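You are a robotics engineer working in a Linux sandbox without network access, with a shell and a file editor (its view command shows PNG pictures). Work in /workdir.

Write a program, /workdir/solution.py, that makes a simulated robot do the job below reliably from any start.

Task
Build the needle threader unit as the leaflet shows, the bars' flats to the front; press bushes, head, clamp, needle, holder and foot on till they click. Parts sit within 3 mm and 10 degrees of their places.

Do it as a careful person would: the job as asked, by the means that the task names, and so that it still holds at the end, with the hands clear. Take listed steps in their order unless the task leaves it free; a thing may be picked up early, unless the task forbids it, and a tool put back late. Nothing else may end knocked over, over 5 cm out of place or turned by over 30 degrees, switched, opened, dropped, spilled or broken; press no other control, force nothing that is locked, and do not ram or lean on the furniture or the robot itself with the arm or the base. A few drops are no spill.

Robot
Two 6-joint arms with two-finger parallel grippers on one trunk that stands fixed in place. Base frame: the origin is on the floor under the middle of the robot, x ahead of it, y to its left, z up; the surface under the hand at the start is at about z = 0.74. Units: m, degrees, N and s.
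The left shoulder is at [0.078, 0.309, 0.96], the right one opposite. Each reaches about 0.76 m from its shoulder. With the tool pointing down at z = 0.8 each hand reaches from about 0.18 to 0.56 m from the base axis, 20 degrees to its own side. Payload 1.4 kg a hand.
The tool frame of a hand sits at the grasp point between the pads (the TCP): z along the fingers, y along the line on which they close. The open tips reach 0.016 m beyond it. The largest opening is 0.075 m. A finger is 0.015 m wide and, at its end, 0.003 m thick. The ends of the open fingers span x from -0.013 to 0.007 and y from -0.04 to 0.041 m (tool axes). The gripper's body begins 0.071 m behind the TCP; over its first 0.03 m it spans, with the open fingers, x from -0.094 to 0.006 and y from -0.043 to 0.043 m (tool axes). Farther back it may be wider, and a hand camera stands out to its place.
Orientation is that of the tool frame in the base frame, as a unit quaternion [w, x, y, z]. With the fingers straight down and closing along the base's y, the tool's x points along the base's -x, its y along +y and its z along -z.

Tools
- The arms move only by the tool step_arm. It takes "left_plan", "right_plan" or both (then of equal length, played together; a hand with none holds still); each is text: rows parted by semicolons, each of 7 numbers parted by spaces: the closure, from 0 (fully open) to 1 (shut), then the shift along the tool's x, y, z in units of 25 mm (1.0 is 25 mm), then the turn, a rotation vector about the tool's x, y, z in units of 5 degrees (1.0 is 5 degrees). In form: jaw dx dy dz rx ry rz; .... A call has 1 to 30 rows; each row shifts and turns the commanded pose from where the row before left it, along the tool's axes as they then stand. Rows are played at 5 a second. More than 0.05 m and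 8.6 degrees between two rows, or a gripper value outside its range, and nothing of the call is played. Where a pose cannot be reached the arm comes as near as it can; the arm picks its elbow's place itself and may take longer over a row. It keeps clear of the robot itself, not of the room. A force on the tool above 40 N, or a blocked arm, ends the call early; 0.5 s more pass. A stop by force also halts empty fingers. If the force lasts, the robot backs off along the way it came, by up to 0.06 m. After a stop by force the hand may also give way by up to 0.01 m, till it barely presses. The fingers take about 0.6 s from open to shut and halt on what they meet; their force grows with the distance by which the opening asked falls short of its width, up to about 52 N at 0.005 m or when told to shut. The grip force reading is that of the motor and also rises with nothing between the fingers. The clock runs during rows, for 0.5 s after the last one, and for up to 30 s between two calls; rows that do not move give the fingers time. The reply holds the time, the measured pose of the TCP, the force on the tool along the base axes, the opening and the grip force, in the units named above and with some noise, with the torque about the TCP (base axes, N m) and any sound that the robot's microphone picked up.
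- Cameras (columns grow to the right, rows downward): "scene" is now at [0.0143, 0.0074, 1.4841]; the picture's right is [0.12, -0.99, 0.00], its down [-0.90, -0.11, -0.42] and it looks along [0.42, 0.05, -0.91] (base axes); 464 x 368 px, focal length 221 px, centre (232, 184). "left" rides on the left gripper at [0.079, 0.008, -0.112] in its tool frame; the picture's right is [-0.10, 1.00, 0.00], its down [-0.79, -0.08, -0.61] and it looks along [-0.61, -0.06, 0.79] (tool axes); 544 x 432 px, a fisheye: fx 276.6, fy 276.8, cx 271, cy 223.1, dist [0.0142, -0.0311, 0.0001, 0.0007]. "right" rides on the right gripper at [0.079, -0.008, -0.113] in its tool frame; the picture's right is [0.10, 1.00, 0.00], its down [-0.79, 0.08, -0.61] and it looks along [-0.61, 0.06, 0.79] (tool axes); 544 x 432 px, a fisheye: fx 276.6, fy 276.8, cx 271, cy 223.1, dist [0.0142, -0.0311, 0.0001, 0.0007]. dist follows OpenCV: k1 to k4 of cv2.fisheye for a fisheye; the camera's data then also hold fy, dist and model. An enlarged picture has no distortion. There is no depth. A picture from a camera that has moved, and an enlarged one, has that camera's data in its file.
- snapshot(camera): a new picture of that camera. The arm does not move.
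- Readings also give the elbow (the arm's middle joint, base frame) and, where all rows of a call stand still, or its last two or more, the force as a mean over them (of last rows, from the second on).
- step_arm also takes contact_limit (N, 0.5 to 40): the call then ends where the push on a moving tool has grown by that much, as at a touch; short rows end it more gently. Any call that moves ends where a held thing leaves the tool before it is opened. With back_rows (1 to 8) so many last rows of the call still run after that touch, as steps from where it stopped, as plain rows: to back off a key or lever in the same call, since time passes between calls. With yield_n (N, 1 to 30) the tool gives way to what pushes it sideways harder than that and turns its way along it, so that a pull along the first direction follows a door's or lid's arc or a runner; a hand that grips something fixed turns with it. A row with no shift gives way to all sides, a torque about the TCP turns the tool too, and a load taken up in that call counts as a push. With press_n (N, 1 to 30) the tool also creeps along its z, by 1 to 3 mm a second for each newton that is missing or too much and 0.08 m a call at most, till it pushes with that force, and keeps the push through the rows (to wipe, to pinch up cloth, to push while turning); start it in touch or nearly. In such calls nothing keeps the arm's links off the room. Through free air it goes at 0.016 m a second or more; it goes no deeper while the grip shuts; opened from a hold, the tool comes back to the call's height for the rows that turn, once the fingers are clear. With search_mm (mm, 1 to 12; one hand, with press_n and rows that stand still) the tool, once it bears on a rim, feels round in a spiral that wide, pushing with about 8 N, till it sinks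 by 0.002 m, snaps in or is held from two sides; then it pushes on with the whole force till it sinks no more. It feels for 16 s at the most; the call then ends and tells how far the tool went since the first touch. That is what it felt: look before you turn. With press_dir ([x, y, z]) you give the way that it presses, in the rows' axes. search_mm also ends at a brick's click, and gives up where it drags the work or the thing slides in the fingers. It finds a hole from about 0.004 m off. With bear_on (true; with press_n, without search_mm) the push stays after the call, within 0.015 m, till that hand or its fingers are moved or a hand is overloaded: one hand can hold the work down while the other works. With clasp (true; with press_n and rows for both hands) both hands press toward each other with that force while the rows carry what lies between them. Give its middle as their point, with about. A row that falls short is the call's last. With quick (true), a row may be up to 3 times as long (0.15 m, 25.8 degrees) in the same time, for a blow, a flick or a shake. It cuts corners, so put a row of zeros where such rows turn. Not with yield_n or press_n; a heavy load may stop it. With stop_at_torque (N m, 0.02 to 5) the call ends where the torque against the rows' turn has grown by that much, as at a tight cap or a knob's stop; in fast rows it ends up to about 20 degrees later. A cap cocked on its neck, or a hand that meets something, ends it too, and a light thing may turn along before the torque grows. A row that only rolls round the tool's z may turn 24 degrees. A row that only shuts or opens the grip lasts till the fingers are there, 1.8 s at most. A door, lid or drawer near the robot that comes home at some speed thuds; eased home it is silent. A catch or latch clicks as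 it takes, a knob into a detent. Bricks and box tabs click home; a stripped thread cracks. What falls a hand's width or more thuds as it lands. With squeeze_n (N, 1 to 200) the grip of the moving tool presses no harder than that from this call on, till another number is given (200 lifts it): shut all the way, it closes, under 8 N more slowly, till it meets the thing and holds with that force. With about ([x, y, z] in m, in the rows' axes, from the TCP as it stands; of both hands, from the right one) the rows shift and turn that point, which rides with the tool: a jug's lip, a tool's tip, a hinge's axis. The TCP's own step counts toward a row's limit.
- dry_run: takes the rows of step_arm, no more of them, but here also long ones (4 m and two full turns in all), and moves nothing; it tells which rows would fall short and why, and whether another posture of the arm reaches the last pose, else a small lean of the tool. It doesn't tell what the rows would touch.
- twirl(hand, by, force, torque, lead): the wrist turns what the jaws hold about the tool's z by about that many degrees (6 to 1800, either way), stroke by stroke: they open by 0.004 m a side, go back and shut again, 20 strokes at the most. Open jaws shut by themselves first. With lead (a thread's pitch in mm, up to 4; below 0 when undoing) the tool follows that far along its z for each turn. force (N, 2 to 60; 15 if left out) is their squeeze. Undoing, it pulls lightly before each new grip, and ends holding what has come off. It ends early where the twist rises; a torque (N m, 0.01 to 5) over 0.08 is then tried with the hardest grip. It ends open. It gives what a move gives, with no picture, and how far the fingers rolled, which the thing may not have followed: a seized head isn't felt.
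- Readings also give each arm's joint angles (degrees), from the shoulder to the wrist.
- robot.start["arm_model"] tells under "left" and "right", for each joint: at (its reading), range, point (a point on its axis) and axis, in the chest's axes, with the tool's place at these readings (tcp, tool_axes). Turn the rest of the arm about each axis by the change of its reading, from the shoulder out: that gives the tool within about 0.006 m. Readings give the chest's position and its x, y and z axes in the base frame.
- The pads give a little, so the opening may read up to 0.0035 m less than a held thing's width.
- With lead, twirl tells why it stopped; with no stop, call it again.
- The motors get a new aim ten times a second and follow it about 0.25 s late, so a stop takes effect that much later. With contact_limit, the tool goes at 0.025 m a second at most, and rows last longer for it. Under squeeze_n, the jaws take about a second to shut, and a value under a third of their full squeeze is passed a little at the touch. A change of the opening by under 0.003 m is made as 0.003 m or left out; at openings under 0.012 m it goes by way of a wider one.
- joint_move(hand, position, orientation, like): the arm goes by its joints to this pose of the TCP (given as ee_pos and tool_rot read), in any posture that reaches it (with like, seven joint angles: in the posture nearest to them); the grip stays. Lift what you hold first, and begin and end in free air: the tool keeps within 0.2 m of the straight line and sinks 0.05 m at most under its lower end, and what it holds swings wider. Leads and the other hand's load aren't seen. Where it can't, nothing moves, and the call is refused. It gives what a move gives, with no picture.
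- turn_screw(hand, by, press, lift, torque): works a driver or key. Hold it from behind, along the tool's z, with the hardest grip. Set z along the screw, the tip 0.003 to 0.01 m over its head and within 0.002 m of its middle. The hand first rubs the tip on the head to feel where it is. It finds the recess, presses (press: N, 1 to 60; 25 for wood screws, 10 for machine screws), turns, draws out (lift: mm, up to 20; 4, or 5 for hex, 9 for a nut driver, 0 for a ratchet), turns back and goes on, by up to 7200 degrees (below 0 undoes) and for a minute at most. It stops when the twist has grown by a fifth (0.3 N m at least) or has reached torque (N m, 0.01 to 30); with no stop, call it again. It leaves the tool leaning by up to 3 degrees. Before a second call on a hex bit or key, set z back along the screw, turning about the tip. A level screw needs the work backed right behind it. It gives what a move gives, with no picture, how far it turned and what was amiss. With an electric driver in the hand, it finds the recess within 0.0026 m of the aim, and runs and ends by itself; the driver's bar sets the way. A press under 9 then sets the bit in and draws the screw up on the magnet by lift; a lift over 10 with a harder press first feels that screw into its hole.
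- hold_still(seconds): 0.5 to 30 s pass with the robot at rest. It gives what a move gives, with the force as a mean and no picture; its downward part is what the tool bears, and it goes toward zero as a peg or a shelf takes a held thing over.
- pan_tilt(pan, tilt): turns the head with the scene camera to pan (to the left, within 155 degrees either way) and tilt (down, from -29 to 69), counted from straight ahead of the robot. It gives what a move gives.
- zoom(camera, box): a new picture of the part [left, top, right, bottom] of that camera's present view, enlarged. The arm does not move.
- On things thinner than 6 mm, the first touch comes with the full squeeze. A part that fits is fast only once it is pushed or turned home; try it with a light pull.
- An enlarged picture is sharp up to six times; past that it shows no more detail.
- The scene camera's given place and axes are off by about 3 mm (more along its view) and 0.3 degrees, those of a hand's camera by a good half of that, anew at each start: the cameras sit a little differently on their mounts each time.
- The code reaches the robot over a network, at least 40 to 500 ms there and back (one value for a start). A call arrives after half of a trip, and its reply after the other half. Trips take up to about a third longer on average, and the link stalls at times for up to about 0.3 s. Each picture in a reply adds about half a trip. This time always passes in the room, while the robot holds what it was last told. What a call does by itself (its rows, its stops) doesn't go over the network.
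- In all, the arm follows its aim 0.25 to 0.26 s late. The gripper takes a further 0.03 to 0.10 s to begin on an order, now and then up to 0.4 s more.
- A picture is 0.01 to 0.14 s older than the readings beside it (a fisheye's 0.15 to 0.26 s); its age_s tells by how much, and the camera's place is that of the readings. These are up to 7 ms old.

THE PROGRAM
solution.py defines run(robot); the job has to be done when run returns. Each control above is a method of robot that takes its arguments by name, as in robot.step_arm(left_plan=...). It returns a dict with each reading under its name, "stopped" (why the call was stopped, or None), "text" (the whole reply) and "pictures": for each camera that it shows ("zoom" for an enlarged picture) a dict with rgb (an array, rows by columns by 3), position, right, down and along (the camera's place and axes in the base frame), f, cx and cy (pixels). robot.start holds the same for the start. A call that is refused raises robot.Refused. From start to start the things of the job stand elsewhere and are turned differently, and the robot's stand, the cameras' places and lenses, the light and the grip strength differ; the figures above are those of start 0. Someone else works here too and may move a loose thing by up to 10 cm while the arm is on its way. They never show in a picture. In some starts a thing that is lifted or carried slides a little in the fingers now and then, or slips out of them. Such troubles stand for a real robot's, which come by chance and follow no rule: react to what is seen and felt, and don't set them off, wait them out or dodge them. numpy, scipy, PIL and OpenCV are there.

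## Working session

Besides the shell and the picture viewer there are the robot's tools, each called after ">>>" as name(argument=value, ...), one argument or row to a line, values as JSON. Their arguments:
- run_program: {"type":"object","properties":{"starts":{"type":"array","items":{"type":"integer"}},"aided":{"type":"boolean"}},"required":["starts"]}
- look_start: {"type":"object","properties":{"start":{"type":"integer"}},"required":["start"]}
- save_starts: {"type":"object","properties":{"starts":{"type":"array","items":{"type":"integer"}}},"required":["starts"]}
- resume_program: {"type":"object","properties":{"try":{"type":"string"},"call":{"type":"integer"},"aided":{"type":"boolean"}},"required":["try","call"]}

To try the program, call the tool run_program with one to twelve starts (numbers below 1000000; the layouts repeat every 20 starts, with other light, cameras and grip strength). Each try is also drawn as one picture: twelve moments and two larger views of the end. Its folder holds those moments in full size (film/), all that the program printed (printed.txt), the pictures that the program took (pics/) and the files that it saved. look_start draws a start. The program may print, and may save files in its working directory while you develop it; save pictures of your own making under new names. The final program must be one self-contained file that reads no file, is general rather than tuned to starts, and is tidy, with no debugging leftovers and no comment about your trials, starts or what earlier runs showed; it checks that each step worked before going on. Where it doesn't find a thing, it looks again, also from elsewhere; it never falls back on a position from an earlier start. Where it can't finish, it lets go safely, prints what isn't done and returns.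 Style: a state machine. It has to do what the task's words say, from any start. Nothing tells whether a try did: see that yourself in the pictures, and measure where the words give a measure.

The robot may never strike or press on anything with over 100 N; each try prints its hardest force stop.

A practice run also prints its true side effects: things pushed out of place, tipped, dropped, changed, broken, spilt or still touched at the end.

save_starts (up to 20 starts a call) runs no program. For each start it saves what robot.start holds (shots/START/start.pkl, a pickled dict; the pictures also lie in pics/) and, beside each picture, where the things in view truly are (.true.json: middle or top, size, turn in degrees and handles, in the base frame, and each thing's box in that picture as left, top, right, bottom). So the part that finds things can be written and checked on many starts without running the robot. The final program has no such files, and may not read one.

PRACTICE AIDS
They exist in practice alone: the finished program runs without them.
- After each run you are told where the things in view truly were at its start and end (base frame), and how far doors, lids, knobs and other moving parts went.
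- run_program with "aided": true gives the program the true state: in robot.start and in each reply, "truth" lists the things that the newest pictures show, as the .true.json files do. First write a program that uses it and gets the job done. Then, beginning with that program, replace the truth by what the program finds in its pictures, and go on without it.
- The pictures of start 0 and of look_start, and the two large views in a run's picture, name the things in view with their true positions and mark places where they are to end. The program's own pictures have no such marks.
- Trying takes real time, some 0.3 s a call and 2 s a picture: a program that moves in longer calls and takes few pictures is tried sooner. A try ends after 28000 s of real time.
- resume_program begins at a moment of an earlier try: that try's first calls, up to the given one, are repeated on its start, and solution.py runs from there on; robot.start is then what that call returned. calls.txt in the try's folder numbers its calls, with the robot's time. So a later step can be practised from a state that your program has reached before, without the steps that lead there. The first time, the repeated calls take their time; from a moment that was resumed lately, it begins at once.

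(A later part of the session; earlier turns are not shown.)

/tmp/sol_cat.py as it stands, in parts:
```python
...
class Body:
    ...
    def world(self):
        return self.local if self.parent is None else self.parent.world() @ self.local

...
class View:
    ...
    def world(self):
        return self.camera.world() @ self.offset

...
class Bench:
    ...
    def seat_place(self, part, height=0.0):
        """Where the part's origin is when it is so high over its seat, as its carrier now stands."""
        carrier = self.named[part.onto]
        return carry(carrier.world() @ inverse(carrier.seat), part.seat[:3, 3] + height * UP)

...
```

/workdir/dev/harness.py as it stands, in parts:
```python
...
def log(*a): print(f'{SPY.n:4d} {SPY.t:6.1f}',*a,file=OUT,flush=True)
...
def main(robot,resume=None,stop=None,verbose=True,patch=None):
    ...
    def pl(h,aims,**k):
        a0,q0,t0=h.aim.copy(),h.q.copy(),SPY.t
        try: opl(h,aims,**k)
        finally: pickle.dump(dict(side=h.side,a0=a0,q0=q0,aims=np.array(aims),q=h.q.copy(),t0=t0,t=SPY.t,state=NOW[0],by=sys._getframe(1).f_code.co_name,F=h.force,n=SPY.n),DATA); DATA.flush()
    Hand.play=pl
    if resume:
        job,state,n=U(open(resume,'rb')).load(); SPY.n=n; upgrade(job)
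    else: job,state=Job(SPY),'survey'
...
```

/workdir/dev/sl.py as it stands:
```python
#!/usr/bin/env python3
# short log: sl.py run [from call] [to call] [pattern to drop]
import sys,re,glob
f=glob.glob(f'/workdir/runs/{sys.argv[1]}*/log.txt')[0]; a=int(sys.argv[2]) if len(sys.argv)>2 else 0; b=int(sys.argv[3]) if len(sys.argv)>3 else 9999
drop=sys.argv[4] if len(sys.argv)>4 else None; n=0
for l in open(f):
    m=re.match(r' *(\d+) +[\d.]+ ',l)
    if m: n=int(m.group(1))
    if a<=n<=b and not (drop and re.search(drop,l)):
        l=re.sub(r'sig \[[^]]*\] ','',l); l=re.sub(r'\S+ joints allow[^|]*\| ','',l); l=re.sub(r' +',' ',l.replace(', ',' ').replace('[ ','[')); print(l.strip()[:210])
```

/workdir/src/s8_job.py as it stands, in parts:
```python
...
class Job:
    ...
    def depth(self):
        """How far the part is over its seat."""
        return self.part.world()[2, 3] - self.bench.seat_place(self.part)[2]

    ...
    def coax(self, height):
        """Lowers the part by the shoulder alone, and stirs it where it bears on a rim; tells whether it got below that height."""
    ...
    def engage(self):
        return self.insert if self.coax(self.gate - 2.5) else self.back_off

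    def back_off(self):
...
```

```bash
cd /workdir; cat /tmp/plan_all.txt | cut -c1-700; python3 dev/sl.py 023_start0 590 900 'nudge|real|alt' | cut -c1-210 | head -70
```

```text
layout 0 [350.   5. 753.] [array([452. , -88. , 753.2]), array([453. ,  95. , 753.2])]
  rebu r 30>45/12 35,35 c3 1s;  frbu l -30>-15/16 35,35 c4 1s;  prba r 32>32/25 50,50 c4 3s;  neba r 16>16/40 35,35 c4 2s;  sh l -8>-8/35 35,35 c5 4s;  prsp r 15>15/20 35,65 c6 5s;  resp l -15>-90/35 35,50 c6 4s;  oiri r 30>15/40 35,35 c5 6s;  le l 0>0/35 65,35 c5 1s;  prco r 15>15/25 35,50 c5 4s;  stco l -15>-45/25 35,35 c3 3s;  he r 90>90/20 35,35 c5 0s;  cl r 0>0/12 35,35 c4 0s;  ne r 90>90/20 50,35 c4 1s;  ho r 0>0/8 35,35 c6 0s;  fo r 0>0/8 35,35 c8 0s;
layout 1 [400. 105. 753.] [array([474. , 376. , 753.2]), array([496. , 277. , 753.2])]
  rebu l 15>-30/20 35,35 c4 2s;  frbu l 30>-15/12 35,35 c4 1s;  prba r 32>32/40 35,35 c4 1s;  neba l -16>-16/40 35,35 c4 2s;  sh l 8>8/25 35,35 c5 4s;  prsp l -45>-15/20 35,65 c6 4s;  resp l 0>-90/35 35,50 c7 3s;  oiri l -45>0/35 35,35 c5 5s;  le l 0>0/35 35,35 c4 0s;  prco l -60>-15/30 35,50 c5 3s;  stco l 0>-45/25 35,35 c4 3s;  he l -90>-90/30 35,35 c6 0s;  cl l 0>0/20 35,35 c5 0s;  ne l -90>-90/20 35,35 c4 1s;  ho l 0>0/20 35,35 c5 0s;  fo l 0>0/30 50,35 c7 0s;
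layout 2 [450.  55. 753.] [array([574. , 284. , 753.2]), array([379. , 267. , 753.2])]
  rebu l 0>-30/20 35,35 c4 1s;  frbu l 0>-15/20 35,35 c3 1s;  prba r 32>32/40 35,35 c4 1s;  neba r 16>16/40 35,35 c4 1s;  sh l -8>-8/35 35,35 c5 4s;  prsp l -45>0/35 35,50 c8 3s;  resp l 0>-90/35 35,50 c7 3s;  oiri r 30>15/40 35,35 c5 4s;  le l 0>0/35 35,35 c5 0s;  prco r 15>30/35 35,50 c5 2s;  stco l 0>-45/25 35,35 c4 3s;  he l -90>-90/30 35,35 c6 0s;  cl l 0>0/20 35,35 c5 0s;  ne l -24>-24/25 50,35 c5 2s;  ho l 0>0/30 35,35 c7 0s;  fo r 0>0/40 35,35 c8 0s;
layout 3 [350. -45. 753.] [array([418. ,  56. , 753.2]), array([458. , 168. , 753.2])]
  rebu l -45>45/0 35,35 c6 2s;  frbu l -15>-15/20 35,35 c4 2s;  prba r 24>24/25 50,50 c4 4s;  neba r 16>16/40 35,35 c3 2s;  sh r 16>16/30 35,35 c5 5s;  prsp r 15>30/16 35,80 c5 5s;  resp l -15>-90/35 35,50 c6 5s;  oiri r 30>15/40 35,35 c5 6s;  le l 0>0/35 65,35 c6 1s;  prco r 0>15/25 35,50 c4 5s;  stco l -15>-45/25 35,35 c4 4s;  he r 90>90/20 35,35 c5 1s;  cl r 0>0/12 35,35 c4 0s;  ne r 90>90/16 50,35 c4 1s;  ho r 0>0/8 35,35 c5 0s;  fo r 0>0/8 35,35 c5 0s;
layout 4 [500. 105. 753.] [array([550. , 357. , 753.2]), array([403. ,   9. , 753.2])]
  rebu l 0>-30/20 35,35 c4 1s;  frbu l -45>-15/20 35,35 c4 2s;  prba r 32>32/50 35,35 c4 1s;  neba l -32>-32/45 35,35 c4 1s;  sh l -8>-8/35 35,35 c5 3s;  prsp l -45>0/35 35,50 c8 1s;  resp l 0>-90/35 35,50 c7 2s;  oiri l -30>0/35 35,35 c5 3s;  le l 0>0/35 35,35 c5 0s;  prco l -45>-15/40 35,50 c8 1s;  stco l 0>-45/25 35,35 c4 2s;  he l -90>-90/30 35,35 c7 0s;  cl l 0>0/25 35,35 c5 0s;  ne l -24>-24/25 35,35 c4 1s;  ho l 0>0/30 35,35 c6 0s;  fo l 0>0/45 35,35 c10 0s;
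layout 5 [400.   5. 753.] [array([231. , 145. , 753.2]), array([523. ,  94. , 753.2])]
  rebu l -75>-45/16 50,35 c4 2s;  frbu l -30>-15/20 35,35 c4 1s;  prba r 32>32/25 50,50 c4 2s;  neba r 16>16/40 35,35 c4 2s;  sh l -8>-8/35 35,35 c5 4s;  prsp r 15>15/20 35,65 c6 3s;  resp l -15>-90/35 35,50 c6 3s;  oiri r 30>15/40 35,35 c4 4s;  le l 0>0/35 35,35 c5 0s;  prco r 0>15/25 35,50 c5 3s;  stco l -15>-45/25 35,35 c4 2s;  he r 90>90/20 35,35 c5 0s;  cl r 0>0/20 35,35 c4 0s;  ne r 90>90/20 35,35 c5 1s;  ho r 0>0/25 35,35 c5 0s;  fo r 0>0/25 35,35 c5 0s;
layout 7 [450.   5. 753.] [array([306. , 222. , 753.2]), array([289. ,  58. , 753.2])]
  rebu l -30>-30/20 35,35 c4 1s;  frbu l -45>-15/20 35,35 c4 2s;  prba r 24>24/40 35,35 c4 2s;  neba r 16>16/40 35,35 c4 1s;  sh l -8>-8/35 35,35 c5 3s;  prsp r 15>0/35 35,50 c8 2s;  resp l -15>-90/35 35,50 c7 2s;  oiri r 30>15/40 35,35 c5 3s;  le l 0>0/35 35,35 c5 0s;  prco r 0>15/30 35,50 c5 2s;  stco l -15>-45/25 35,35 c4 2s;  he l -90>-90/30 35,35 c6 0s;  cl r 0>0/25 35,35 c5 0s;  ne r 16>16/25 50,35 c4 1s;  ho r 0>0/30 35,35 c6 0s;  fo r 0>0/30 35,35 c6 0s;
layout 8 [500.   5. 753.] [array([394. ,  79. , 753.2]), array([0., 0., 0.])]
  rebu l -30>-30/30 35,35 c5 1s;  front bush NONE;  prba r 24>24/40 35,35 c4 1s;  neba r 16>16/40 35,35 c4 1s;  sh l -8>-8/35 35,35 c5 2s;  prsp r 15>0/40 35,50 c8 1s;  resp l -15>-90/35 35,50 c8 2s;  oiri r 15>15/40 35,35 c5 2s;  le l 0>0/35 35,35 c5 0s;  prco r 0>30/35 35,50 c6 1s;  stco l -15>-45/30 35,35 c4 1s;  he l -90>-90/35 35,35 c8 0s;  cl r 0>0/30 35,35 c6 0s;  ne r 32>32/30 35,35 c5 1s;  ho r 0>0/40 35,35 c7 0s;  fo r 0>0/40 35,35 c8 0s;
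layout 9 [350. -45. 753.] [array([ 237. , -256. ,  753.2]), array([267. ,   9. , 753.2])]
  rebu r 75>45/12 35,35 c4 2s;  frbu r 60>15/20 35,35 c3 2s;  prba r 24>24/25 50,50 c4 3s;  neba r 16>16/40 35,35 c3 2s;  sh r 16>16/30 35,35 c5 4s;  prsp r 15>30/16 35,80 c5 5s;  resp l -15>-90/35 35,50 c6 4s;  oiri r 30>15/40 35,35 c5 5s;  le l 0>0/35 65,35 c6 1s;  prco r 0>15/25 35,50 c4 4s;  stco l -15>-45/25 35,35 c4 4s;  he r 90>90/20 35,35 c5 1s;  cl r 0>0/12 35,35 c4 0s;  ne r 90>90/16 50,35 c4 1s;  ho r 0>0/8 35,35 c5 0s;  fo r 0>0/8 35,35 c5 0s;
layout 10 [450. 105. 753.] [array([313. , 177. , 753.2]), array([295. , 333. , 753.2])]
  rebu l -30>-30/16 35,35 c3 2s;  frbu l 15>-15/12 35,35 c3 1s;  prba r 32>32/40 35,35 c4 1s;  neba l -16>-16/40 35,35 c4 1s;  sh l 8>8/25 35,35 c5 4s;  prsp l -45>0/30 35,65 c8 2s;  resp l 0>-90/35 35,50 c7 3s;  oiri l -45>0/35 35,35 c5 4s;  le l 0>0/35 35,35 c4 0s;  prco l -45>-30/35 35,50 c6 2s;  stco l 0>-45/25 35,35 c4 3s;  he l -90>-90/30 35,35 c7 0s;  cl l 0>0/20 35,35 c5 0s;  ne l -24>-24/25 50,35 c4 2s;  ho l 0>0/25 35,35 c6 0s;  fo l 0>0/35 35,35 c9 0s;
layout 11 [350. 155. 753.] [array([386. , 278. , 753.2]), array([231. , 145. , 753.2])]
  rebu l 15>-15/30 50,35 c4 1s;  frbu l -75>-15/16 50,35 c3 1s;  prba l -32>-32/25 50,50 c4 2s;  neba l -16>-16/40 35,35 c3 2s;  sh l 8>8/25 35,35 c4 4s;  prsp l -45>-30/16 35,80 c6 6s;  resp l 15>-90/35 35,50 c7 3s;  oiri l -45>0/35 35,35 c5 5s;  le l 0>0/35 65,35 c5 0s;  prco l -60>-15/25 35,50 c5 5s;  stco l 15>-45/25 35,35 c3 3s;  he l -90>-90/30 35,35 c7 0s;  cl l 0>0/12 35,35 c4 0s;  ne l -90>-90/20 50,35 c4 1s;  ho l 0>0/8 35,35 c5 0s;  fo l 0>0/8 35,35 c6 0s;
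layout 12 [450.   5. 753.] [array([546. , 232. , 753.2]), array([292. ,   9. , 753.2])]
  rebu l -15>-30/25 35,35 c4 1s;  frbu r 60>15/20 35,35 c4 2s;  prba r 24>24/40 35,35 c4 2s;  neba r 16>16/40 35,35 c4 1s;  sh l -8>-8/35 35,35 c5 3s;  prsp r 15>0/35 35,50 c8 2s;  resp l -15>-90/35 35,50 c7 2s;  oiri r 30>15/40 35,35 c5 4s;  le l 0>0/35 35,35 c5 0s;  prco r 0>15/30 35,50 c5 2s;  stco l -15>-45/25 35,35 c4 2s;  he l -90>-90/30 35,35 c6 0s;  cl r 0>0/25 35,35 c5 0s;  ne r 16>16/25 50,35 c4 1s;  ho r 0>0/30 35,35 c6 0s;  fo r 0>0/30 35,35 c6 0s;
layout 14 [400. 155. 753.] [array([312. , 349. , 753.2]), array([305. , 387. , 753.2])]
  rebu l 15>-30/16 35,35 c3 2s;  frbu l 15>-15/16 35,35 c3 1s;  prba l -32>-32/30 50,50 c4 2s;  neba l -16>-16/40 35,35 c3 2s;  sh l 8>8/25 35,35 c5 4s;  prsp l -45>-15/20 35,65 c6 4s;  resp l 15>-90/35 35,50 c7 3s;  oiri l -45>0/35 35,35 c5 4s;  le l 0>0/35 35,35 c4 0s;  prco l -45>-15/25 35,50 c5 3s;  stco l 15>-45/25 35,35 c4 3s;  he l -90>-90/30 35,35 c7 0s;  cl l 0>0/20 35,35 c4 0s;  ne l -90>-90/20 35,35 c4 1s;  ho l 0>0/20 35,35 c5 0s;  fo l 0>0/20 35,35 c6 0s;
layout 15 [350.   5. 753.] [array([486. , -71. , 740.2]), array([367. , -95. , 753.2])]
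  rebu r 15>45/20 35,35 c4 2s;  frbu r 60>15/20 50,35 c4 2s;  prba r 32>32/25 50,50 c4 3s;  neba r 16>16/40 35,35 c4 2s;  sh l -8>-8/35 35,35 c5 4s;  prsp r 15>15/20 35,65 c6 5s;  resp l -15>-90/35 35,50 c6 4s;  oiri r 30>15/40 35,35 c5 6s;  le l 0>0/35 65,35 c5 1s;  prco r 15>15/25 35,50 c5 4s;  stco l -15>-45/25 35,35 c3 3s;  he r 90>90/20 35,35 c5 0s;  cl r 0>0/12 35,35 c4 0s;  ne r 90>90/20 50,35 c4 1s;  ho r 0>0/8 35,35 c7 0s;  fo r 0>0/8 35,35 c8 0s;
layout 16 [400. -45. 753.] [array([498. ,  19. , 753.2]), array([ 291. , -102. ,  753.2])]
  rebu l -60>-45/20 35,35 c5 1s;  frbu r 45>15/20 35,35 c3 2s;  prba r 24>24/25 50,50 c4 3s;  neba r 16>16/40 35,35 c3 2s;  sh r 32>32/50 35,35 c4 4s;  prsp r 15>15/20 35,65 c6 3s;  resp l -15>-90/35 35,50 c6 3s;  oiri r 15>15/40 35,35 c4 4s;  le l 0>0/35 35,35 c5 1s;  prco r 0>15/25 35,50 c4 3s;  stco l -15>-45/25 35,35 c4 3s;  he r 90>90/20 35,35 c5 0s;  cl r 0>0/20 35,35 c4 0s;  ne r 90>90/20 35,35 c5 1s;  ho r 0>0/20 35,35 c4 0s;  fo r 0>0/20 35,35 c5 0s;
layout 17 [350. -45. 753.] [array([399. , 119. , 753.2]), array([210. , -44. , 753.2])]
  rebu l -45>-45/30 35,35 c4 1s;  frbu l -135>0/40 35,35 c7 2s;  prba r 24>24/25 50,50 c4 3s;  neba r 16>16/40 35,35 c3 2s;  sh r 16>16/30 35,35 c5 4s;  prsp r 15>30/16 35,80 c5 5s;  resp l -15>-90/35 35,50 c6 4s;  oiri r 30>15/40 35,35 c5 5s;  le l 0>0/35 65,35 c6 1s;  prco r 0>15/25 35,50 c4 4s;  stco l -15>-45/25 35,35 c4 4s;  he r 90>90/20 35,35 c5 1s;  cl r 0>0/12 35,35 c4 0s;  ne r 90>90/16 50,35 c4 1s;  ho r 0>0/8 35,35 c5 0s;  fo r 0>0/8 35,35 c5 0s;
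layout 18 [500. 105. 753.] [array([580. ,  19. , 753.2]), array([328. ,  66. , 753.2])]
  rear bush NONE;  frbu l -45>-15/20 35,35 c4 1s;  prba r 32>32/50 35,35 c4 1s;  neba l -32>-32/45 35,35 c4 1s;  sh l -8>-8/35 35,35 c5 3s;  prsp l -45>0/35 35,50 c8 1s;  resp l 0>-90/35 35,50 c7 2s;  oiri l -30>0/35 35,35 c5 3s;  le l 0>0/35 35,35 c5 0s;  prco l -45>-15/40 35,50 c8 1s;  stco l 0>-45/25 35,35 c4 2s;  he l -90>-90/30 35,35 c7 0s;  cl l 0>0/25 35,35 c5 0s;  ne l -24>-24/25 35,35 c4 1s;  ho l 0>0/30 35,35 c6 0s;  fo l 0>0/45 35,35 c10 0s;
layout 19 [500. 155. 753.] [array([617. , 342. , 753.2]), array([347. , 312. , 753.2])]
  rebu l 30>-15/25 35,35 c5 1s;  frbu l 0>-15/20 35,35 c3 1s;  prba l -32>-32/45 35,35 c4 1s;  neba l -16>-16/40 35,35 c4 1s;  sh l 8>8/30 35,35 c5 3s;  prsp l -45>0/30 35,65 c8 1s;  resp l 0>-90/35 35,50 c8 2s;  oiri l -30>0/35 35,35 c5 3s;  le l 0>0/35 35,35 c4 0s;  prco l -45>-15/35 35,50 c6 1s;  stco l 15>-45/25 35,35 c4 2s;  he l -90>-90/30 35,35 c8 0s;  cl l 0>0/20 35,35 c5 0s;  ne l -24>-24/25 35,35 c4 1s;  ho l 0>0/25 35,35 c6 0s;  fo l 0>0/30 35,35 c7 0s;
layout 6 [400. 105. 753.] [array([370. , -24. , 753.2]), array([534. , 333. , 735.2])]
  rebu l -45>-30/20 35,35 c4 2s;  frbu l 0>-15/20 35,35 c4 1s;  prba r 32>32/40 35,35 c4 1s;  neba l -16>-16/40 35,35 c4 2s;  sh l 8>8/25 35,35 c5 4s;  prsp l -45>-15/20 35,65 c6 3s;  resp l 0>-90/35 35,50 c7 3s;  oiri l -45>0/35 35,35 c5 4s;  le l 0>0/35 35,35 c4 0s;  prco l -60>-15/30 35,50 c5 3s;  stco l 0>-45/25 35,35 c4 2s;  he l -90>-90/30 35,35 c6 0s;  cl l 0>0/20 35,35 c5 0s;  ne l -90>-90/20 35,35 c4 1s;  ho l 0>0/20 35,35 c5 0s;  fo l 0>0/30 50,35 c8 0s;
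layout 13 [350. 105. 753.] [array([507. , 235. , 740.2]), array([409. ,   3. , 753.2])]
  rebu l -15>-30/25 35,35 c4 1s;  frbu l 0>15/50 35,35 c9 2s;  prba l -32>-32/30 50,50 c4 2s;  neba l -16>-16/40 35,35 c4 2s;  sh l 8>8/25 35,35 c5 4s;  prsp l -60>-15/20 35,65 c6 6s;  resp l 0>-90/35 35,50 c6 3s;  oiri l -45>0/35 35,35 c5 6s;  le l 0>0/35 65,35 c5 0s;  prco l -60>-15/30 35,50 c5 4s;  stco l 0>-45/25 35,35 c3 3s;  he l -90>-90/30 35,35 c6 0s;  cl l 0>0/12 35,35 c4 0s;  ne l -90>-90/20 50,35 c4 1s;  ho l 0>0/8 35,35 c5 0s;  foot NONE;
592 903.4 CHOOSE stop collar
592 903.4 PLAN head
592 903.4 APPROACH head right (90 20) (90 20) at [291. 140. 761.]
598 925.8 fit W all 0.57/1367 part 0.51/135 right [1.4 -1.4 -0.1 0.5 0.2 -0.1] shaft [0.3 0.3 1.2]
599 925.8 fit Z all 0.68/632 part 0.60/214 right [-0.0 -0.3 0.4 -0.0 -0.0 -0.1]
599 925.8 GRASP head
600 929.2 slide 23 miss [-4.05 -1.12 -3.4 -0.16 0.71 0.43] F [0.6 1. 0.8] gap 23.9
601 930.4 settle [-4.3 -1.2 -3.4 -0.2 0.7 0.4] 1 -> [-0.5 0.4 -1.9 0.1 -0.2 0.1]
602 933.3 slide 16 miss [-3.55 -1.03 -1.98 -0.15 -0.16 0.25] F [0.4 0.9 1.3] gap 23.9
607 939.3 settle [-3.5 -1.1 -2. -0.2 -0.2 0.2] 5 -> [-0.4 -1. -0.6 -0.1 -0.5 -0.3]
608 939.3 fit Z all 0.61/441 part 0.53/258 right [0.1 0.1 0.1 -0.0 0.0 -0.1]
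610 942.1 settle [-0.7 -0.2 0.2 0. -0.5 -0.4] 2 -> [0.5 0.1 -0.3 0.3 -0.6 -0.6]
612 944.3 fit Z all 0.59/416 part 0.44/228 right [0.1 -0.0 0.2 0.0 0.0 0.0] head [0.0 0.1 0.0 -0.3 0.3 0.3]
612 944.3 LIFT head gap 7.6 off [-51.95 119.13 -126.78] tilt [0.31 0.26] yaw 0.3 hold [-0.22 0.84 0.43 -0. -0.29 -0.22]
613 947.5 slide 23 miss [2.32 5.95 11.69 1.36 -0.91 0.12] F [-1.8 -1.3 -0.2] gap 7.6
613 947.5 CARRY head gap 7.6 off [-54.55 112.75 -115.5 ] tilt [1.23 1.62] yaw 0.2
615 953.0 fit W all 0.42/2217 part 0.44/145 right [-1.2 0.7 -0.0 -0.0 -0.1 -0.0] head [0.0 -0.1 -0.0 -0.0 0.2 -0.1] presser b [-0.1 0.2 -1.3] needle ba [-0.1 -0.0 0.3] shaft [-0.3 0.3 -4.9]
616 953.0 fit Z all 0.38/2532 part 0.39/199 right [0.2 -0.0 0.2 0.1 0.0 -0.0] head [0.1 -0.0 0.0 0.1 0.0 -0.2] presser b [-0.1 -0.0 0.0] needle ba [0.1 -0.2 -1.6] shaft [-0.1 0.1 -6.5]
616 953.0 ALIGN head gap 7.6 off [1.79 2.29 19.39] tilt [0.07 0.04] yaw -0.0 hold [-0.14 0.84 0.48 0.09 -0.27 -0.42]
617 956.0 slide 6 miss [-0.21 -3.01 -0.82 -0.14 0.09 -0.04] F [-0.1 1. 0.2] gap 7.6
621 961.2 settle [-0.3 -3.1 -1.8 -0.1 0.1 -0. ] 4 -> [-0.1 0.3 0.7 0.5 0.2 -0.6]
622 961.2 fit Z all 0.36/2565 part 0.45/214 right [0.3 -0.4 -0.3 0.1 -0.1 0.1] head [-0.0 0.0 0.0 -0.1 0.4 -0.2] presser b [-0.0 -0.0 -0.5] needle ba [0.1 -0.3 -1.6] shaft [-0.1 0.3 -1.0]
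623 963.0 settle [-0.2 1.3 1.3 0.8 -0.1 -0.4] 1 -> [0.1 -0. 0.6 0.5 0. -1.2]
624 963.0 fit Z all 0.36/2572 part 0.44/220 right [0.4 -0.2 0.3 -0.0 -0.0 0.0] head [0.0 0.0 0.1 0.1 0.3 -0.3] presser b [-0.0 -0.0 -0.4] needle ba [0.1 -0.3 -1.6] shaft [-0.1 0.2 -2.0]
629 969.7 settle [-0.8 0.8 1.2 0.4 0.2 -1.1] 5 -> [0. -0.1 -0. 0.4 -0.1 -0.3]
630 969.7 fit Z all 0.37/2552 part 0.44/221 right [0.0 -0.2 0.0 0.0 -0.0 0.0] head [0.0 0.0 0.0 0.2 0.3 -0.2] presser b [-0.0 -0.1 -0.5] needle ba [0.2 -0.3 -1.3] shaft [-0.1 0.3 -1.5]
631 971.5 settle [-0.1 0.6 0.3 0.3 -0. -0.3] 1 -> [-0.2 -0.4 -0.1 0. 0. -0.8]
631 971.5 ENGAGE head gap 7.6 off [1.29 1.08 13.09] tilt [-0.03 0.04] yaw 0.8
635 978.9 wiggle 0.5 depth 6.4 -> 6.4 [-1.37 1.23 -0.03] F [-2.2 -2.7 1.9]
636 982.1 wiggle 1.2 depth 6.4 -> 6.4 [0. 0. 0.] F [-1.6 -2.7 2.7]
637 985.3 wiggle 2 depth 6.4 -> 6.4 [0.04 -0.13 -0.01] F [-2. -2.1 2.2]
637 985.3 BACK_OFF head gap 7.6 off [-0.55 1.55 6.38] tilt [0.72 0.82] yaw 0.9
638 987.9 slide 12 miss [0.5 1.8 3.57 0.41 -0.39 0.14] F [-0.7 -0.7 -1.5] gap 7.6
639 987.9 fit W all 0.43/2180 part 0.42/148 right [-0.2 0.5 -0.0 -0.1 0.0 -0.1] head [-0.0 -0.1 -0.0 -0.0 0.2 -0.0] presser b [-0.0 0.1 -1.0] needle ba [-0.0 0.0 -0.1] shaft [-0.2 0.2 -3.2]
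640 987.9 fit Z all 0.37/2555 part 0.39/214 right [-0.0 0.1 0.1 0.1 0.1 -0.0] head [0.1 -0.0 0.0 0.0 0.4 -0.2] presser b [-0.0 -0.0 -0.3] needle ba [0.1 -0.2 -1.5] shaft [-0.1 0.2 -2.9]
640 987.9 ALIGN head gap 7.6 off [-0.93 -0.75 14.41] tilt [1.16 1.37] yaw 0.8 hold [-0.17 0.81 0.46 0.03 0.08 -0.45]
641 991.1 slide 2 miss [0.35 -1.75 4.57 0.23 -0.26 -0.59] F [2.6 0.7 0.5] gap 7.6
644 994.7 settle [0.4 -1.8 3.6 0.2 -0.3 -0.6] 3 -> [-0. 0.1 1. 0.4 0.2 0.4]
645 994.7 fit Z all 0.36/2553 part 0.42/219 right [0.3 -0.6 -0.3 0.0 -0.0 0.1] head [-0.0 0.0 0.0 0.0 0.5 -0.3] presser b [-0.0 -0.1 -0.3] needle ba [0.2 -0.2 -1.4] shaft [-0.1 0.2 -3.1]
648 998.9 settle [-0.6 0.5 1.2 0.5 0. 0.5] 3 -> [-0.4 0.2 -0.2 0.2 -0.1 0.8]
648 998.9 ENGAGE head gap 7.6 off [1.33 0.47 13.17] tilt [0.15 0.22] yaw -0.8
652 1006.3 wiggle 0.5 depth 6.7 -> 6.6 [-0.35 0.74 -0.12] F [-0.9 -1.1 3.3]
653 1009.5 wiggle 1.2 depth 6.6 -> 6.6 [0.43 -0.21 -0.01] F [-2.5 -1. 3.4]
654 1012.7 wiggle 2 depth 6.6 -> 6.6 [-0.51 0.5 -0.01] F [-1.9 -2.3 3.1]
654 1012.7 BACK_OFF head gap 7.6 off [-0.38 1.46 6.58] tilt [0.87 1.02] yaw -0.5
655 1015.1 slide 12 miss [1.41 2.49 3.7 0.49 -0.49 0.16] F [0.7 0.5 -0.7] gap 7.6
656 1015.1 fit W all 0.43/2182 part 0.45/148 right [-0.2 -0.0 -0.0 -0.1 -0.0 -0.0] head [0.0 -0.0 -0.0 -0.1 0.2 -0.0] presser b [-0.0 0.0 -1.2] needle ba [-0.1 0.0 -0.2] shaft [-0.2 0.1 -1.8]
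657 1015.1 fit Z all 0.36/2556 part 0.40/219 right [-0.0 0.2 0.3 0.1 0.0 0.0] head [-0.0 -0.0 0.1 0.1 0.5 -0.2] presser b [-0.0 -0.1 -0.0] needle ba [0.1 -0.2 -2.4] shaft [-0.1 0.1 -3.6]
657 1015.1 ALIGN head gap 7.6 off [-1.54 -1.23 14.3 ] tilt [1.33 1.46] yaw -0.6 hold [-0.23 0.82 0.49 0.05 0.2 -0.41]
658 1018.3 slide 2 miss [0.19 -0.82 1.95 0.24 0.04 0.04] F [0. -0.8 0. ] gap 7.6
659 1019.5 settle [0.1 -0.8 1. 0.2 0. 0. ] 1 -> [-0.3 -0.1 0.8 0.4 0.2 0.9]
660 1019.5 fit Z all 0.36/2544 part 0.41/219 right [0.3 -0.2 -0.3 0.0 -0.0 0.0] head [-0.0 0.0 0.0 -0.0 0.6 -0.2] presser b [-0.0 -0.1 0.0] needle ba [0.1 -0.2 -2.5] shaft [-0.1 0.1 -4.1]
661 1021.3 settle [-0.6 0.6 1. 0.5 0.1 1. ] 1 -> [-0.4 0.2 0.5 0.3 -0.1 1. ]
661 1021.3 ENGAGE head gap 7.6 off [1.1 0.37 12.45] tilt [0.13 0.28] yaw -1.0
665 1028.7 wiggle 0.5 depth 6.5 -> 6.5 [0.06 -0.05 -0.02] F [-2.6 -2.7 2.8]
666 1031.9 wiggle 1.2 depth 6.5 -> 6.5 [-0.17 0.16 -0. ] F [-2.9 -2.6 2.8]
667 1035.1 wiggle 2 depth 6.5 -> 6.6 [-0.79 0.77 0.09] F [-1.9 -2.4 2.9]
667 1035.1 BACK_OFF head gap 7.6 off [-0.78 1.98 6.58] tilt [0.81 0.96] yaw -0.9
668 1037.5 slide 12 miss [0.32 2.52 4.76 0.49 -0.48 0.16] F [-0.3 -0.2 -0.8] gap 7.6
669 1037.5 fit W all 0.42/2179 part 0.43/148 right [-0.3 0.3 -0.1 -0.0 -0.0 -0.0] head [-0.0 -0.0 0.0 -0.1 0.2 -0.0] presser b [-0.2 0.0 -0.5] needle ba [-0.1 -0.1 -0.8] shaft [-0.4 0.3 -3.2]
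670 1037.5 fit Z all 0.36/2536 part 0.40/219 right [0.1 -0.1 0.4 0.0 0.0 0.0] head [0.0 -0.0 0.1 0.0 0.5 -0.2] presser b [-0.0 -0.1 0.0] needle ba [0.1 -0.2 -2.5] shaft [-0.2 0.3 -4.6]
670 1037.5 ALIGN head gap 7.6 off [-1.27 -0.69 13.39] tilt [1.21 1.41] yaw -0.9 hold [-0.22 0.82 0.48 0.01 0.22 -0.43]
671 1040.7 slide 2 miss [0.04 -0.36 1.82 0.03 -0.2 -0.21] F [1.4 0.8 -0.2] gap 7.6
674 1044.3 settle [0. -0.5 0.8 0. -0.2 -0.2] 3 -> [0.2 -0. 0.7 0.4 -0. 0.7]
675 1044.3 fit Z all 0.34/2568 part 0.37/217 right [0.4 -0.4 -0.3 0.0 0.0 0.0] head [0.0 0.0 0.0 -0.0 0.5 -0.2] presser b [-0.0 -0.1 -0.1] needle ba [0.1 -0.2 -2.3] shaft [-0.1 0.4 -1.7]
675 1044.3 settle [0.2 0.2 0.8 0.5 0.1 0.8] 0 -> [0.2 0.2 0.8 0.5 0.1 0.8]
675 1044.3 ENGAGE head gap 7.6 off [1.19 0.57 12.14] tilt [-0.09 0.55] yaw -0.8
679 1052.3 wiggle 0.5 depth 6.6 -> 6.6 [0.33 0.29 -0.04] F [-1.9 -0.9 4.1]
680 1055.5 wiggle 1.2 depth 6.6 -> 6.6 [0.44 -0.22 0. ] F [-1.9 -0.9 3. ]
681 1058.7 wiggle 2 depth 6.6 -> 6.6 [-0.3 0.19 -0. ] F [-2.3 -2. 2.8]
```

```bash
cd /workdir; python3 - <<'E'
p='/workdir/src/s8_job.py'; s=open(p).read()
s=s.replace("""        return self.insert if self.coax(self.gate - 2.5) else self.back_off
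""","""        if self.coax(self.gate - 2.5):
            return self.insert
        return self.press if self.part.press and self.depth() < self.gate - 1.2 else self.back_off
""")
open(p,'w').write(s)
p='/workdir/dev/harness.py'; s=open(p).read()
s=s.replace("""        try: opl(h,aims,**k)
""","""        try:
            opl(h,aims,**k)
            if NOW[0] in('press','engage') and sys._getframe(1).f_code.co_name!='wiggle':
                j=JOB[0]; W=j.part.world(); log('     push depth %.1f'%j.depth(),'xy',(W[:3,3]-j.bench.seat_place(j.part))[:2].round(1),'tilt',(W[:2,2]/DEG).round(1),'F',h.force)
""")
open(p,'w').write(s)
E
```

```text
(no output)
```

>>> resume_program(
  try="022_start0",
  call=592,
)

```text
start 0: the program ran to its end; ended at 1326 s after 250 calls; force stops 0; side effects: none; picture: runs/024_start0/film.png
truly, at the start (base frame, m): threader shaft middle [0.42, 0.14, 0.812], turned -90.0 degrees; needle bar middle [0.421, -0.13, 0.818], turned -90.0 degrees; presser bar middle [0.421, -0.195, 0.835], turned -90.0 degrees; oil ring middle [0.35, -0.13, 0.764], turned -90.0 degrees; presser spring middle [0.35, -0.195, 0.778], turned -90.0 degrees; presser collar middle [0.35, -0.26, 0.765], turned -90.0 degrees; return spring middle [0.42, 0.205, 0.772], turned -90.0 degrees; threader lever middle [0.35, 0.155, 0.766], turned -90.0 degrees; stop collar middle [0.35, 0.23, 0.765], turned -90.0 degrees; bronze bush middle [0.452, -0.088, 0.761], turned 123.0 degrees; bronze bush middle [0.453, 0.095, 0.761], turned -6.0 degrees; threader head middle [0.294, 0.136, 0.767], turned -90.0 degrees; needle clamp middle [0.29, -0.136, 0.77], turned -90.0 degrees; foot holder middle [0.288, -0.195, 0.771], turned -90.0 degrees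; zigzag foot middle [0.285, -0.26, 0.765], turned -90.0 degrees; head frame middle [0.35, 0.005, 0.818], turned -90.0 degrees
truly, at the end (base frame, m): threader shaft middle [0.342, 0.021, 0.838], turned -91.0 degrees; needle bar middle [0.349, -0.007, 0.844], turned -90.0 degrees; presser bar middle [0.368, -0.007, 0.861], turned -90.0 degrees; oil ring middle [0.348, -0.007, 0.861], turned -105.0 degrees; presser spring middle [0.367, -0.007, 0.874], turned -94.0 degrees; presser collar middle [0.367, -0.007, 0.895], turned -59.0 degrees; return spring middle [0.342, 0.021, 0.86], turned -138.0 degrees; threader lever middle [0.342, 0.036, 0.876], turned -91.0 degrees; stop collar middle [0.341, 0.021, 0.883], turned -116.0 degrees; bronze bush middle [0.367, -0.007, 0.849], turned 138.0 degrees; bronze bush middle [0.348, -0.007, 0.849], turned 9.0 degrees; threader head middle [0.346, 0.018, 0.893], turned -90.0 degrees; needle clamp middle [0.348, -0.013, 0.91], turned -89.0 degrees; machine needle middle [0.347, -0.008, 0.931], turned -93.0 degrees; foot holder middle [0.365, -0.007, 0.944], turned -89.0 degrees; zigzag foot middle [0.354, -0.007, 0.953], turned -89.0 degrees
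The unit is built.
```

```bash
cd /workdir; python3 dev/sl.py 024_start0 590 900 'nudge|real|alt|fit|settle|slide|GRASP|PLAN|CHOOSE|CARRY|ALIGN' | cut -c1-150 | head -120
```

```text
592 903.4 APPROACH head right (90 20) (90 20) at [291. 140. 761.]
609 941.3 LIFT head gap 7.6 off [-52.33 119.13 -126.77] tilt [-0.01 0.14] yaw 0.2 hold [-0.1 -0.19 -0.37 -0.11 -0.53 -0.24]
623 963.2 ENGAGE head gap 7.6 off [1.23 0.38 12.31] tilt [-0.31 0.31] yaw -0.2
624 965.3 push depth 8.2 xy [-0.2 0.5] tilt [0.2 0.7] F [-3. -0.9 0.7]
625 966.7 push depth 8.2 xy [-0.2 0.6] tilt [0.1 0.7] F [-1.4 -1.4 2. ]
626 968.1 push depth 6.6 xy [-0.6 0.7] tilt [0.3 0.9] F [-3. -3.9 3. ]
627 971.3 wiggle 0.5 depth 6.6 -> 6.5 [-0.49 0.7 -0.13] F [-0.5 -1.4 1.3]
628 974.5 wiggle 1.2 depth 6.5 -> 6.5 [0.09 -0. 0.02] F [-2.3 -2.6 1.6]
629 977.8 wiggle 2 depth 6.5 -> 6.5 [-0.39 0.19 -0.03] F [-2.4 -1.6 2.6]
629 977.8 PRESS head gap 7.6 off [-0.95 1.85 6.5 ] tilt [0.55 0.83] yaw 0.1
630 979.0 push depth 6.4 xy [-0.9 1.1] tilt [0.5 0.8] F [-1.15 -1.63 2.94]
631 980.2 push depth 5.6 xy [-0.5 0.8] tilt [0.5 1. ] F [-0.54 -1.27 6.97]
632 981.4 push depth 3.2 xy [-1.1 0.6] tilt [0.6 1.3] F [-0.8 -0.91 11.77]
633 982.6 !! step_arm None heard: snap
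633 982.6 push depth -1.4 xy [-1.8 0.1] tilt [1. 1.8] F [-0.05 0. 16.45]
634 983.8 push depth -0.8 xy [-1.4 0.3] tilt [1.2 1.6] F [-0.9 -0.4 0.2]
634 983.8 RELEASE head gap 7.6 off [-0.89 0.53 -0.78] tilt [1.24 1.59] yaw -0.0
636 988.2 CHECK head
637 988.2 APPROACH clamp right (0 12) (0 12) at [290. -130. 761.]
651 1013.4 LIFT clamp gap 25.1 off [-57.96 -122.85 -139.79] tilt [0.22 0.11] yaw -0.1 hold [0.1 0.35 0.02 -0.02 0.39 0.02]
659 1028.6 ENGAGE clamp gap 25.1 off [0.8 0.55 14.29] tilt [-0.16 -0.12] yaw 0.2
660 1030.0 push depth 4.4 xy [-0.9 0.1] tilt [0.8 0.8] F [-2. -1.7 -1.2]
660 1030.0 INSERT clamp gap 25.1 off [-0.59 -0. 4.36] tilt [0.81 0.82] yaw 0.4
662 1034.1 PRESS clamp gap 25.1 off [0.37 0.92 1.72] tilt [-0.06 -0.12] yaw 0.1
663 1035.5 push depth 1.7 xy [-0.2 1.2] tilt [-0.1 -0.1] F [-1.26 -0.94 3.61]
664 1036.7 push depth 1.4 xy [-0.6 1.2] tilt [-0.2 0. ] F [-0.81 -0.95 7.02]
665 1037.9 push depth 1.2 xy [0.4 0.3] tilt [-0.2 0.1] F [-1.37 -1.53 12.73]
666 1039.1 !! step_arm None heard: snap
666 1039.1 push depth 0.2 xy [-0.8 0.8] tilt [-0.1 0.3] F [-1.11 -1.2 18.64]
667 1040.3 push depth 0.6 xy [-0.4 0.4] tilt [0.2 0.1] F [-1.8 -0.6 0.3]
667 1040.3 RELEASE clamp gap 25.1 off [-0.13 0.3 0.64] tilt [0.16 0.13] yaw 0.0
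669 1044.9 CHECK clamp
670 1044.9 APPROACH needle left (-90 20) (-90 20) at [230. -130. 753.]
690 1088.8 LIFT needle gap 0.5 off [-118.01 -123.02 -156.8 ] tilt [0.53 -0.12] yaw 0.0 hold [0.09 0.5 -1.01 -0.43 0.29 -0.09]
740 1154.8 ENGAGE needle gap 0.5 off [0.33 -0.36 12.75] tilt [-2.2 1.35] yaw 1.4
741 1156.8 push depth 6.4 xy [-1.2 -0.6] tilt [-1.5 0.8] F [-2.8 3.8 -1.2]
741 1156.8 INSERT needle gap 0.5 off [-0.97 -0.79 6.43] tilt [-1.5 0.84] yaw 1.2
745 1163.7 PRESS needle gap 0.7 off [-0.41 -2.52 1.12] tilt [-0.13 0.37] yaw -0.2
746 1164.9 push depth 0.8 xy [-0.1 -1.5] tilt [-0.1 0.4] F [-1.9 1.83 2.02]
747 1166.1 push depth 0.3 xy [-0.2 -2.1] tilt [0.1 0.4] F [-2.46 2.66 7.09]
748 1167.3 push depth -0.5 xy [0. -2.] tilt [0.1 0.2] F [-1.86 2.25 12.15]
749 1168.5 push depth -0.9 xy [-0.7 -2.4] tilt [0.2 0.2] F [-1.13 0.95 17.97]
750 1169.7 push depth -1.1 xy [-1.3 -2.6] tilt [0.2 0.1] F [-1.21 1.35 23.12]
751 1170.9 push depth -5.7 xy [-1.8 -1.7] tilt [0.7 -0.5] F [-1.23 1.67 24.97]
752 1172.1 push depth -6.8 xy [-2.9 -1.5] tilt [0.7 -0.5] F [-0.62 1.35 27.79]
753 1173.7 push depth -0.4 xy [-0.8 -2.5] tilt [0.1 0. ] F [-0.3 2. 0.3]
753 1173.7 RELEASE needle gap 0.7 off [-0.53 -2.71 -0.41] tilt [0.08 0.05] yaw -0.2
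755 1178.2 CHECK needle
756 1178.2 APPROACH holder right (0 12) (0 12) at [290. -195. 761.]
774 1210.7 LIFT holder gap 11.5 off [-76.99 -187.69 -173.8 ] tilt [0.44 0.41] yaw -0.1 hold [0.76 -0.06 0.01 -0.39 0.73 -0.19]
785 1232.6 ENGAGE holder gap 11.5 off [0.39 0.67 13.76] tilt [0.28 -0.04] yaw 0.9
786 1234.6 push depth 7.8 xy [-0.4 0.7] tilt [1. 0.6] F [-2.5 -1.4 0.3]
787 1236.0 push depth 7.7 xy [-0.5 0.9] tilt [1. 0.6] F [-1.4 -1.7 0.8]
788 1237.4 push depth 6.8 xy [-0.1 0.7] tilt [1.1 0.6] F [-3.8 -3.8 0.7]
789 1240.6 wiggle 0.5 depth 6.8 -> 6.6 [-0.11 -0.5 -0.2 ] F [-3.5 -3.4 0.8]
790 1243.8 wiggle 1.2 depth 6.6 -> 6.5 [-0.88 0.08 -0.12] F [-2.1 -1.1 1.9]
791 1247.0 wiggle 2 depth 6.5 -> 6.4 [0.12 0.17 -0.1 ] F [-1.6 -1.6 2.3]
791 1247.0 PRESS holder gap 11.5 off [-0.56 0.64 6.4 ] tilt [1.22 0.87] yaw 1.1
792 1248.2 push depth 6.4 xy [-1.2 0.4] tilt [1.2 0.9] F [-0.76 -1.11 2.94]
793 1249.4 push depth 5.9 xy [-0.9 0.7] tilt [1.3 1.1] F [-1.71 -1.48 5.8 ]
794 1250.6 push depth 3.7 xy [-1.1 0.3] tilt [1.5 1.3] F [-1.25 -0.55 10.93]
795 1251.8 !! step_arm None heard: snap
795 1251.8 push depth -0.7 xy [-1.5 0.6] tilt [1.9 1.7] F [0.05 -0.04 16.47]
796 1253.0 push depth -0.4 xy [-0.8 -0.1] tilt [2. 1.5] F [1.6 0.7 0.7]
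796 1253.0 RELEASE holder gap 11.5 off [-0.31 0.14 -0.42] tilt [1.97 1.52] yaw 1.0
798 1257.8 CHECK holder
799 1257.8 APPROACH foot right (0 12) (0 12) at [290. -260. 761.]
818 1286.2 LIFT foot gap 15.0 off [-69.67 -252.81 -187.81] tilt [0.33 0.01] yaw -0.8 hold [0.33 -0.08 0.1 -0.12 0.52 -1.13]
830 1308.3 ENGAGE foot gap 15.0 off [0.47 -0.87 9.22] tilt [0.35 0.28] yaw 0.7
831 1310.2 push depth 3.7 xy [0.4 -0.1] tilt [1.1 0.8] F [-1.8 -2.8 -0.6]
832 1311.6 push depth 1.6 xy [-0.1 0.3] tilt [1.2 1.1] F [-1.9 -1.8 -0.8]
832 1311.6 INSERT foot gap 15.0 off [0.36 -0.12 1.61] tilt [1.16 1.05] yaw 0.8
834 1315.6 PRESS foot gap 15.0 off [1.4 0.93 1.02] tilt [0.01 -0.21] yaw 0.1
835 1316.8 push depth 0.8 xy [0.5 1.5] tilt [0. -0.2] F [-0.66 -0.77 1.07]
836 1318.0 push depth 0.2 xy [1.4 0.6] tilt [0.1 -0.1] F [-0.5 -0.46 6.62]
837 1319.2 push depth -0.6 xy [0.9 0.6] tilt [0.1 0. ] F [-1.33 -0.5 11.42]
838 1320.4 !! step_arm None heard: snap
838 1320.4 push depth -1.5 xy [0.9 0.7] tilt [0.2 0.2] F [-0.38 -0.5 18. ]
839 1321.6 push depth -0.3 xy [0.7 1.7] tilt [0.2 -0. ] F [-1.6 -2.5 -1.1]
839 1321.6 RELEASE foot gap 15.0 off [1.12 1.27 -0.26] tilt [0.19 -0.04] yaw 0.2
841 1326.2 CHECK foot
842 1326.2 FINISH
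```

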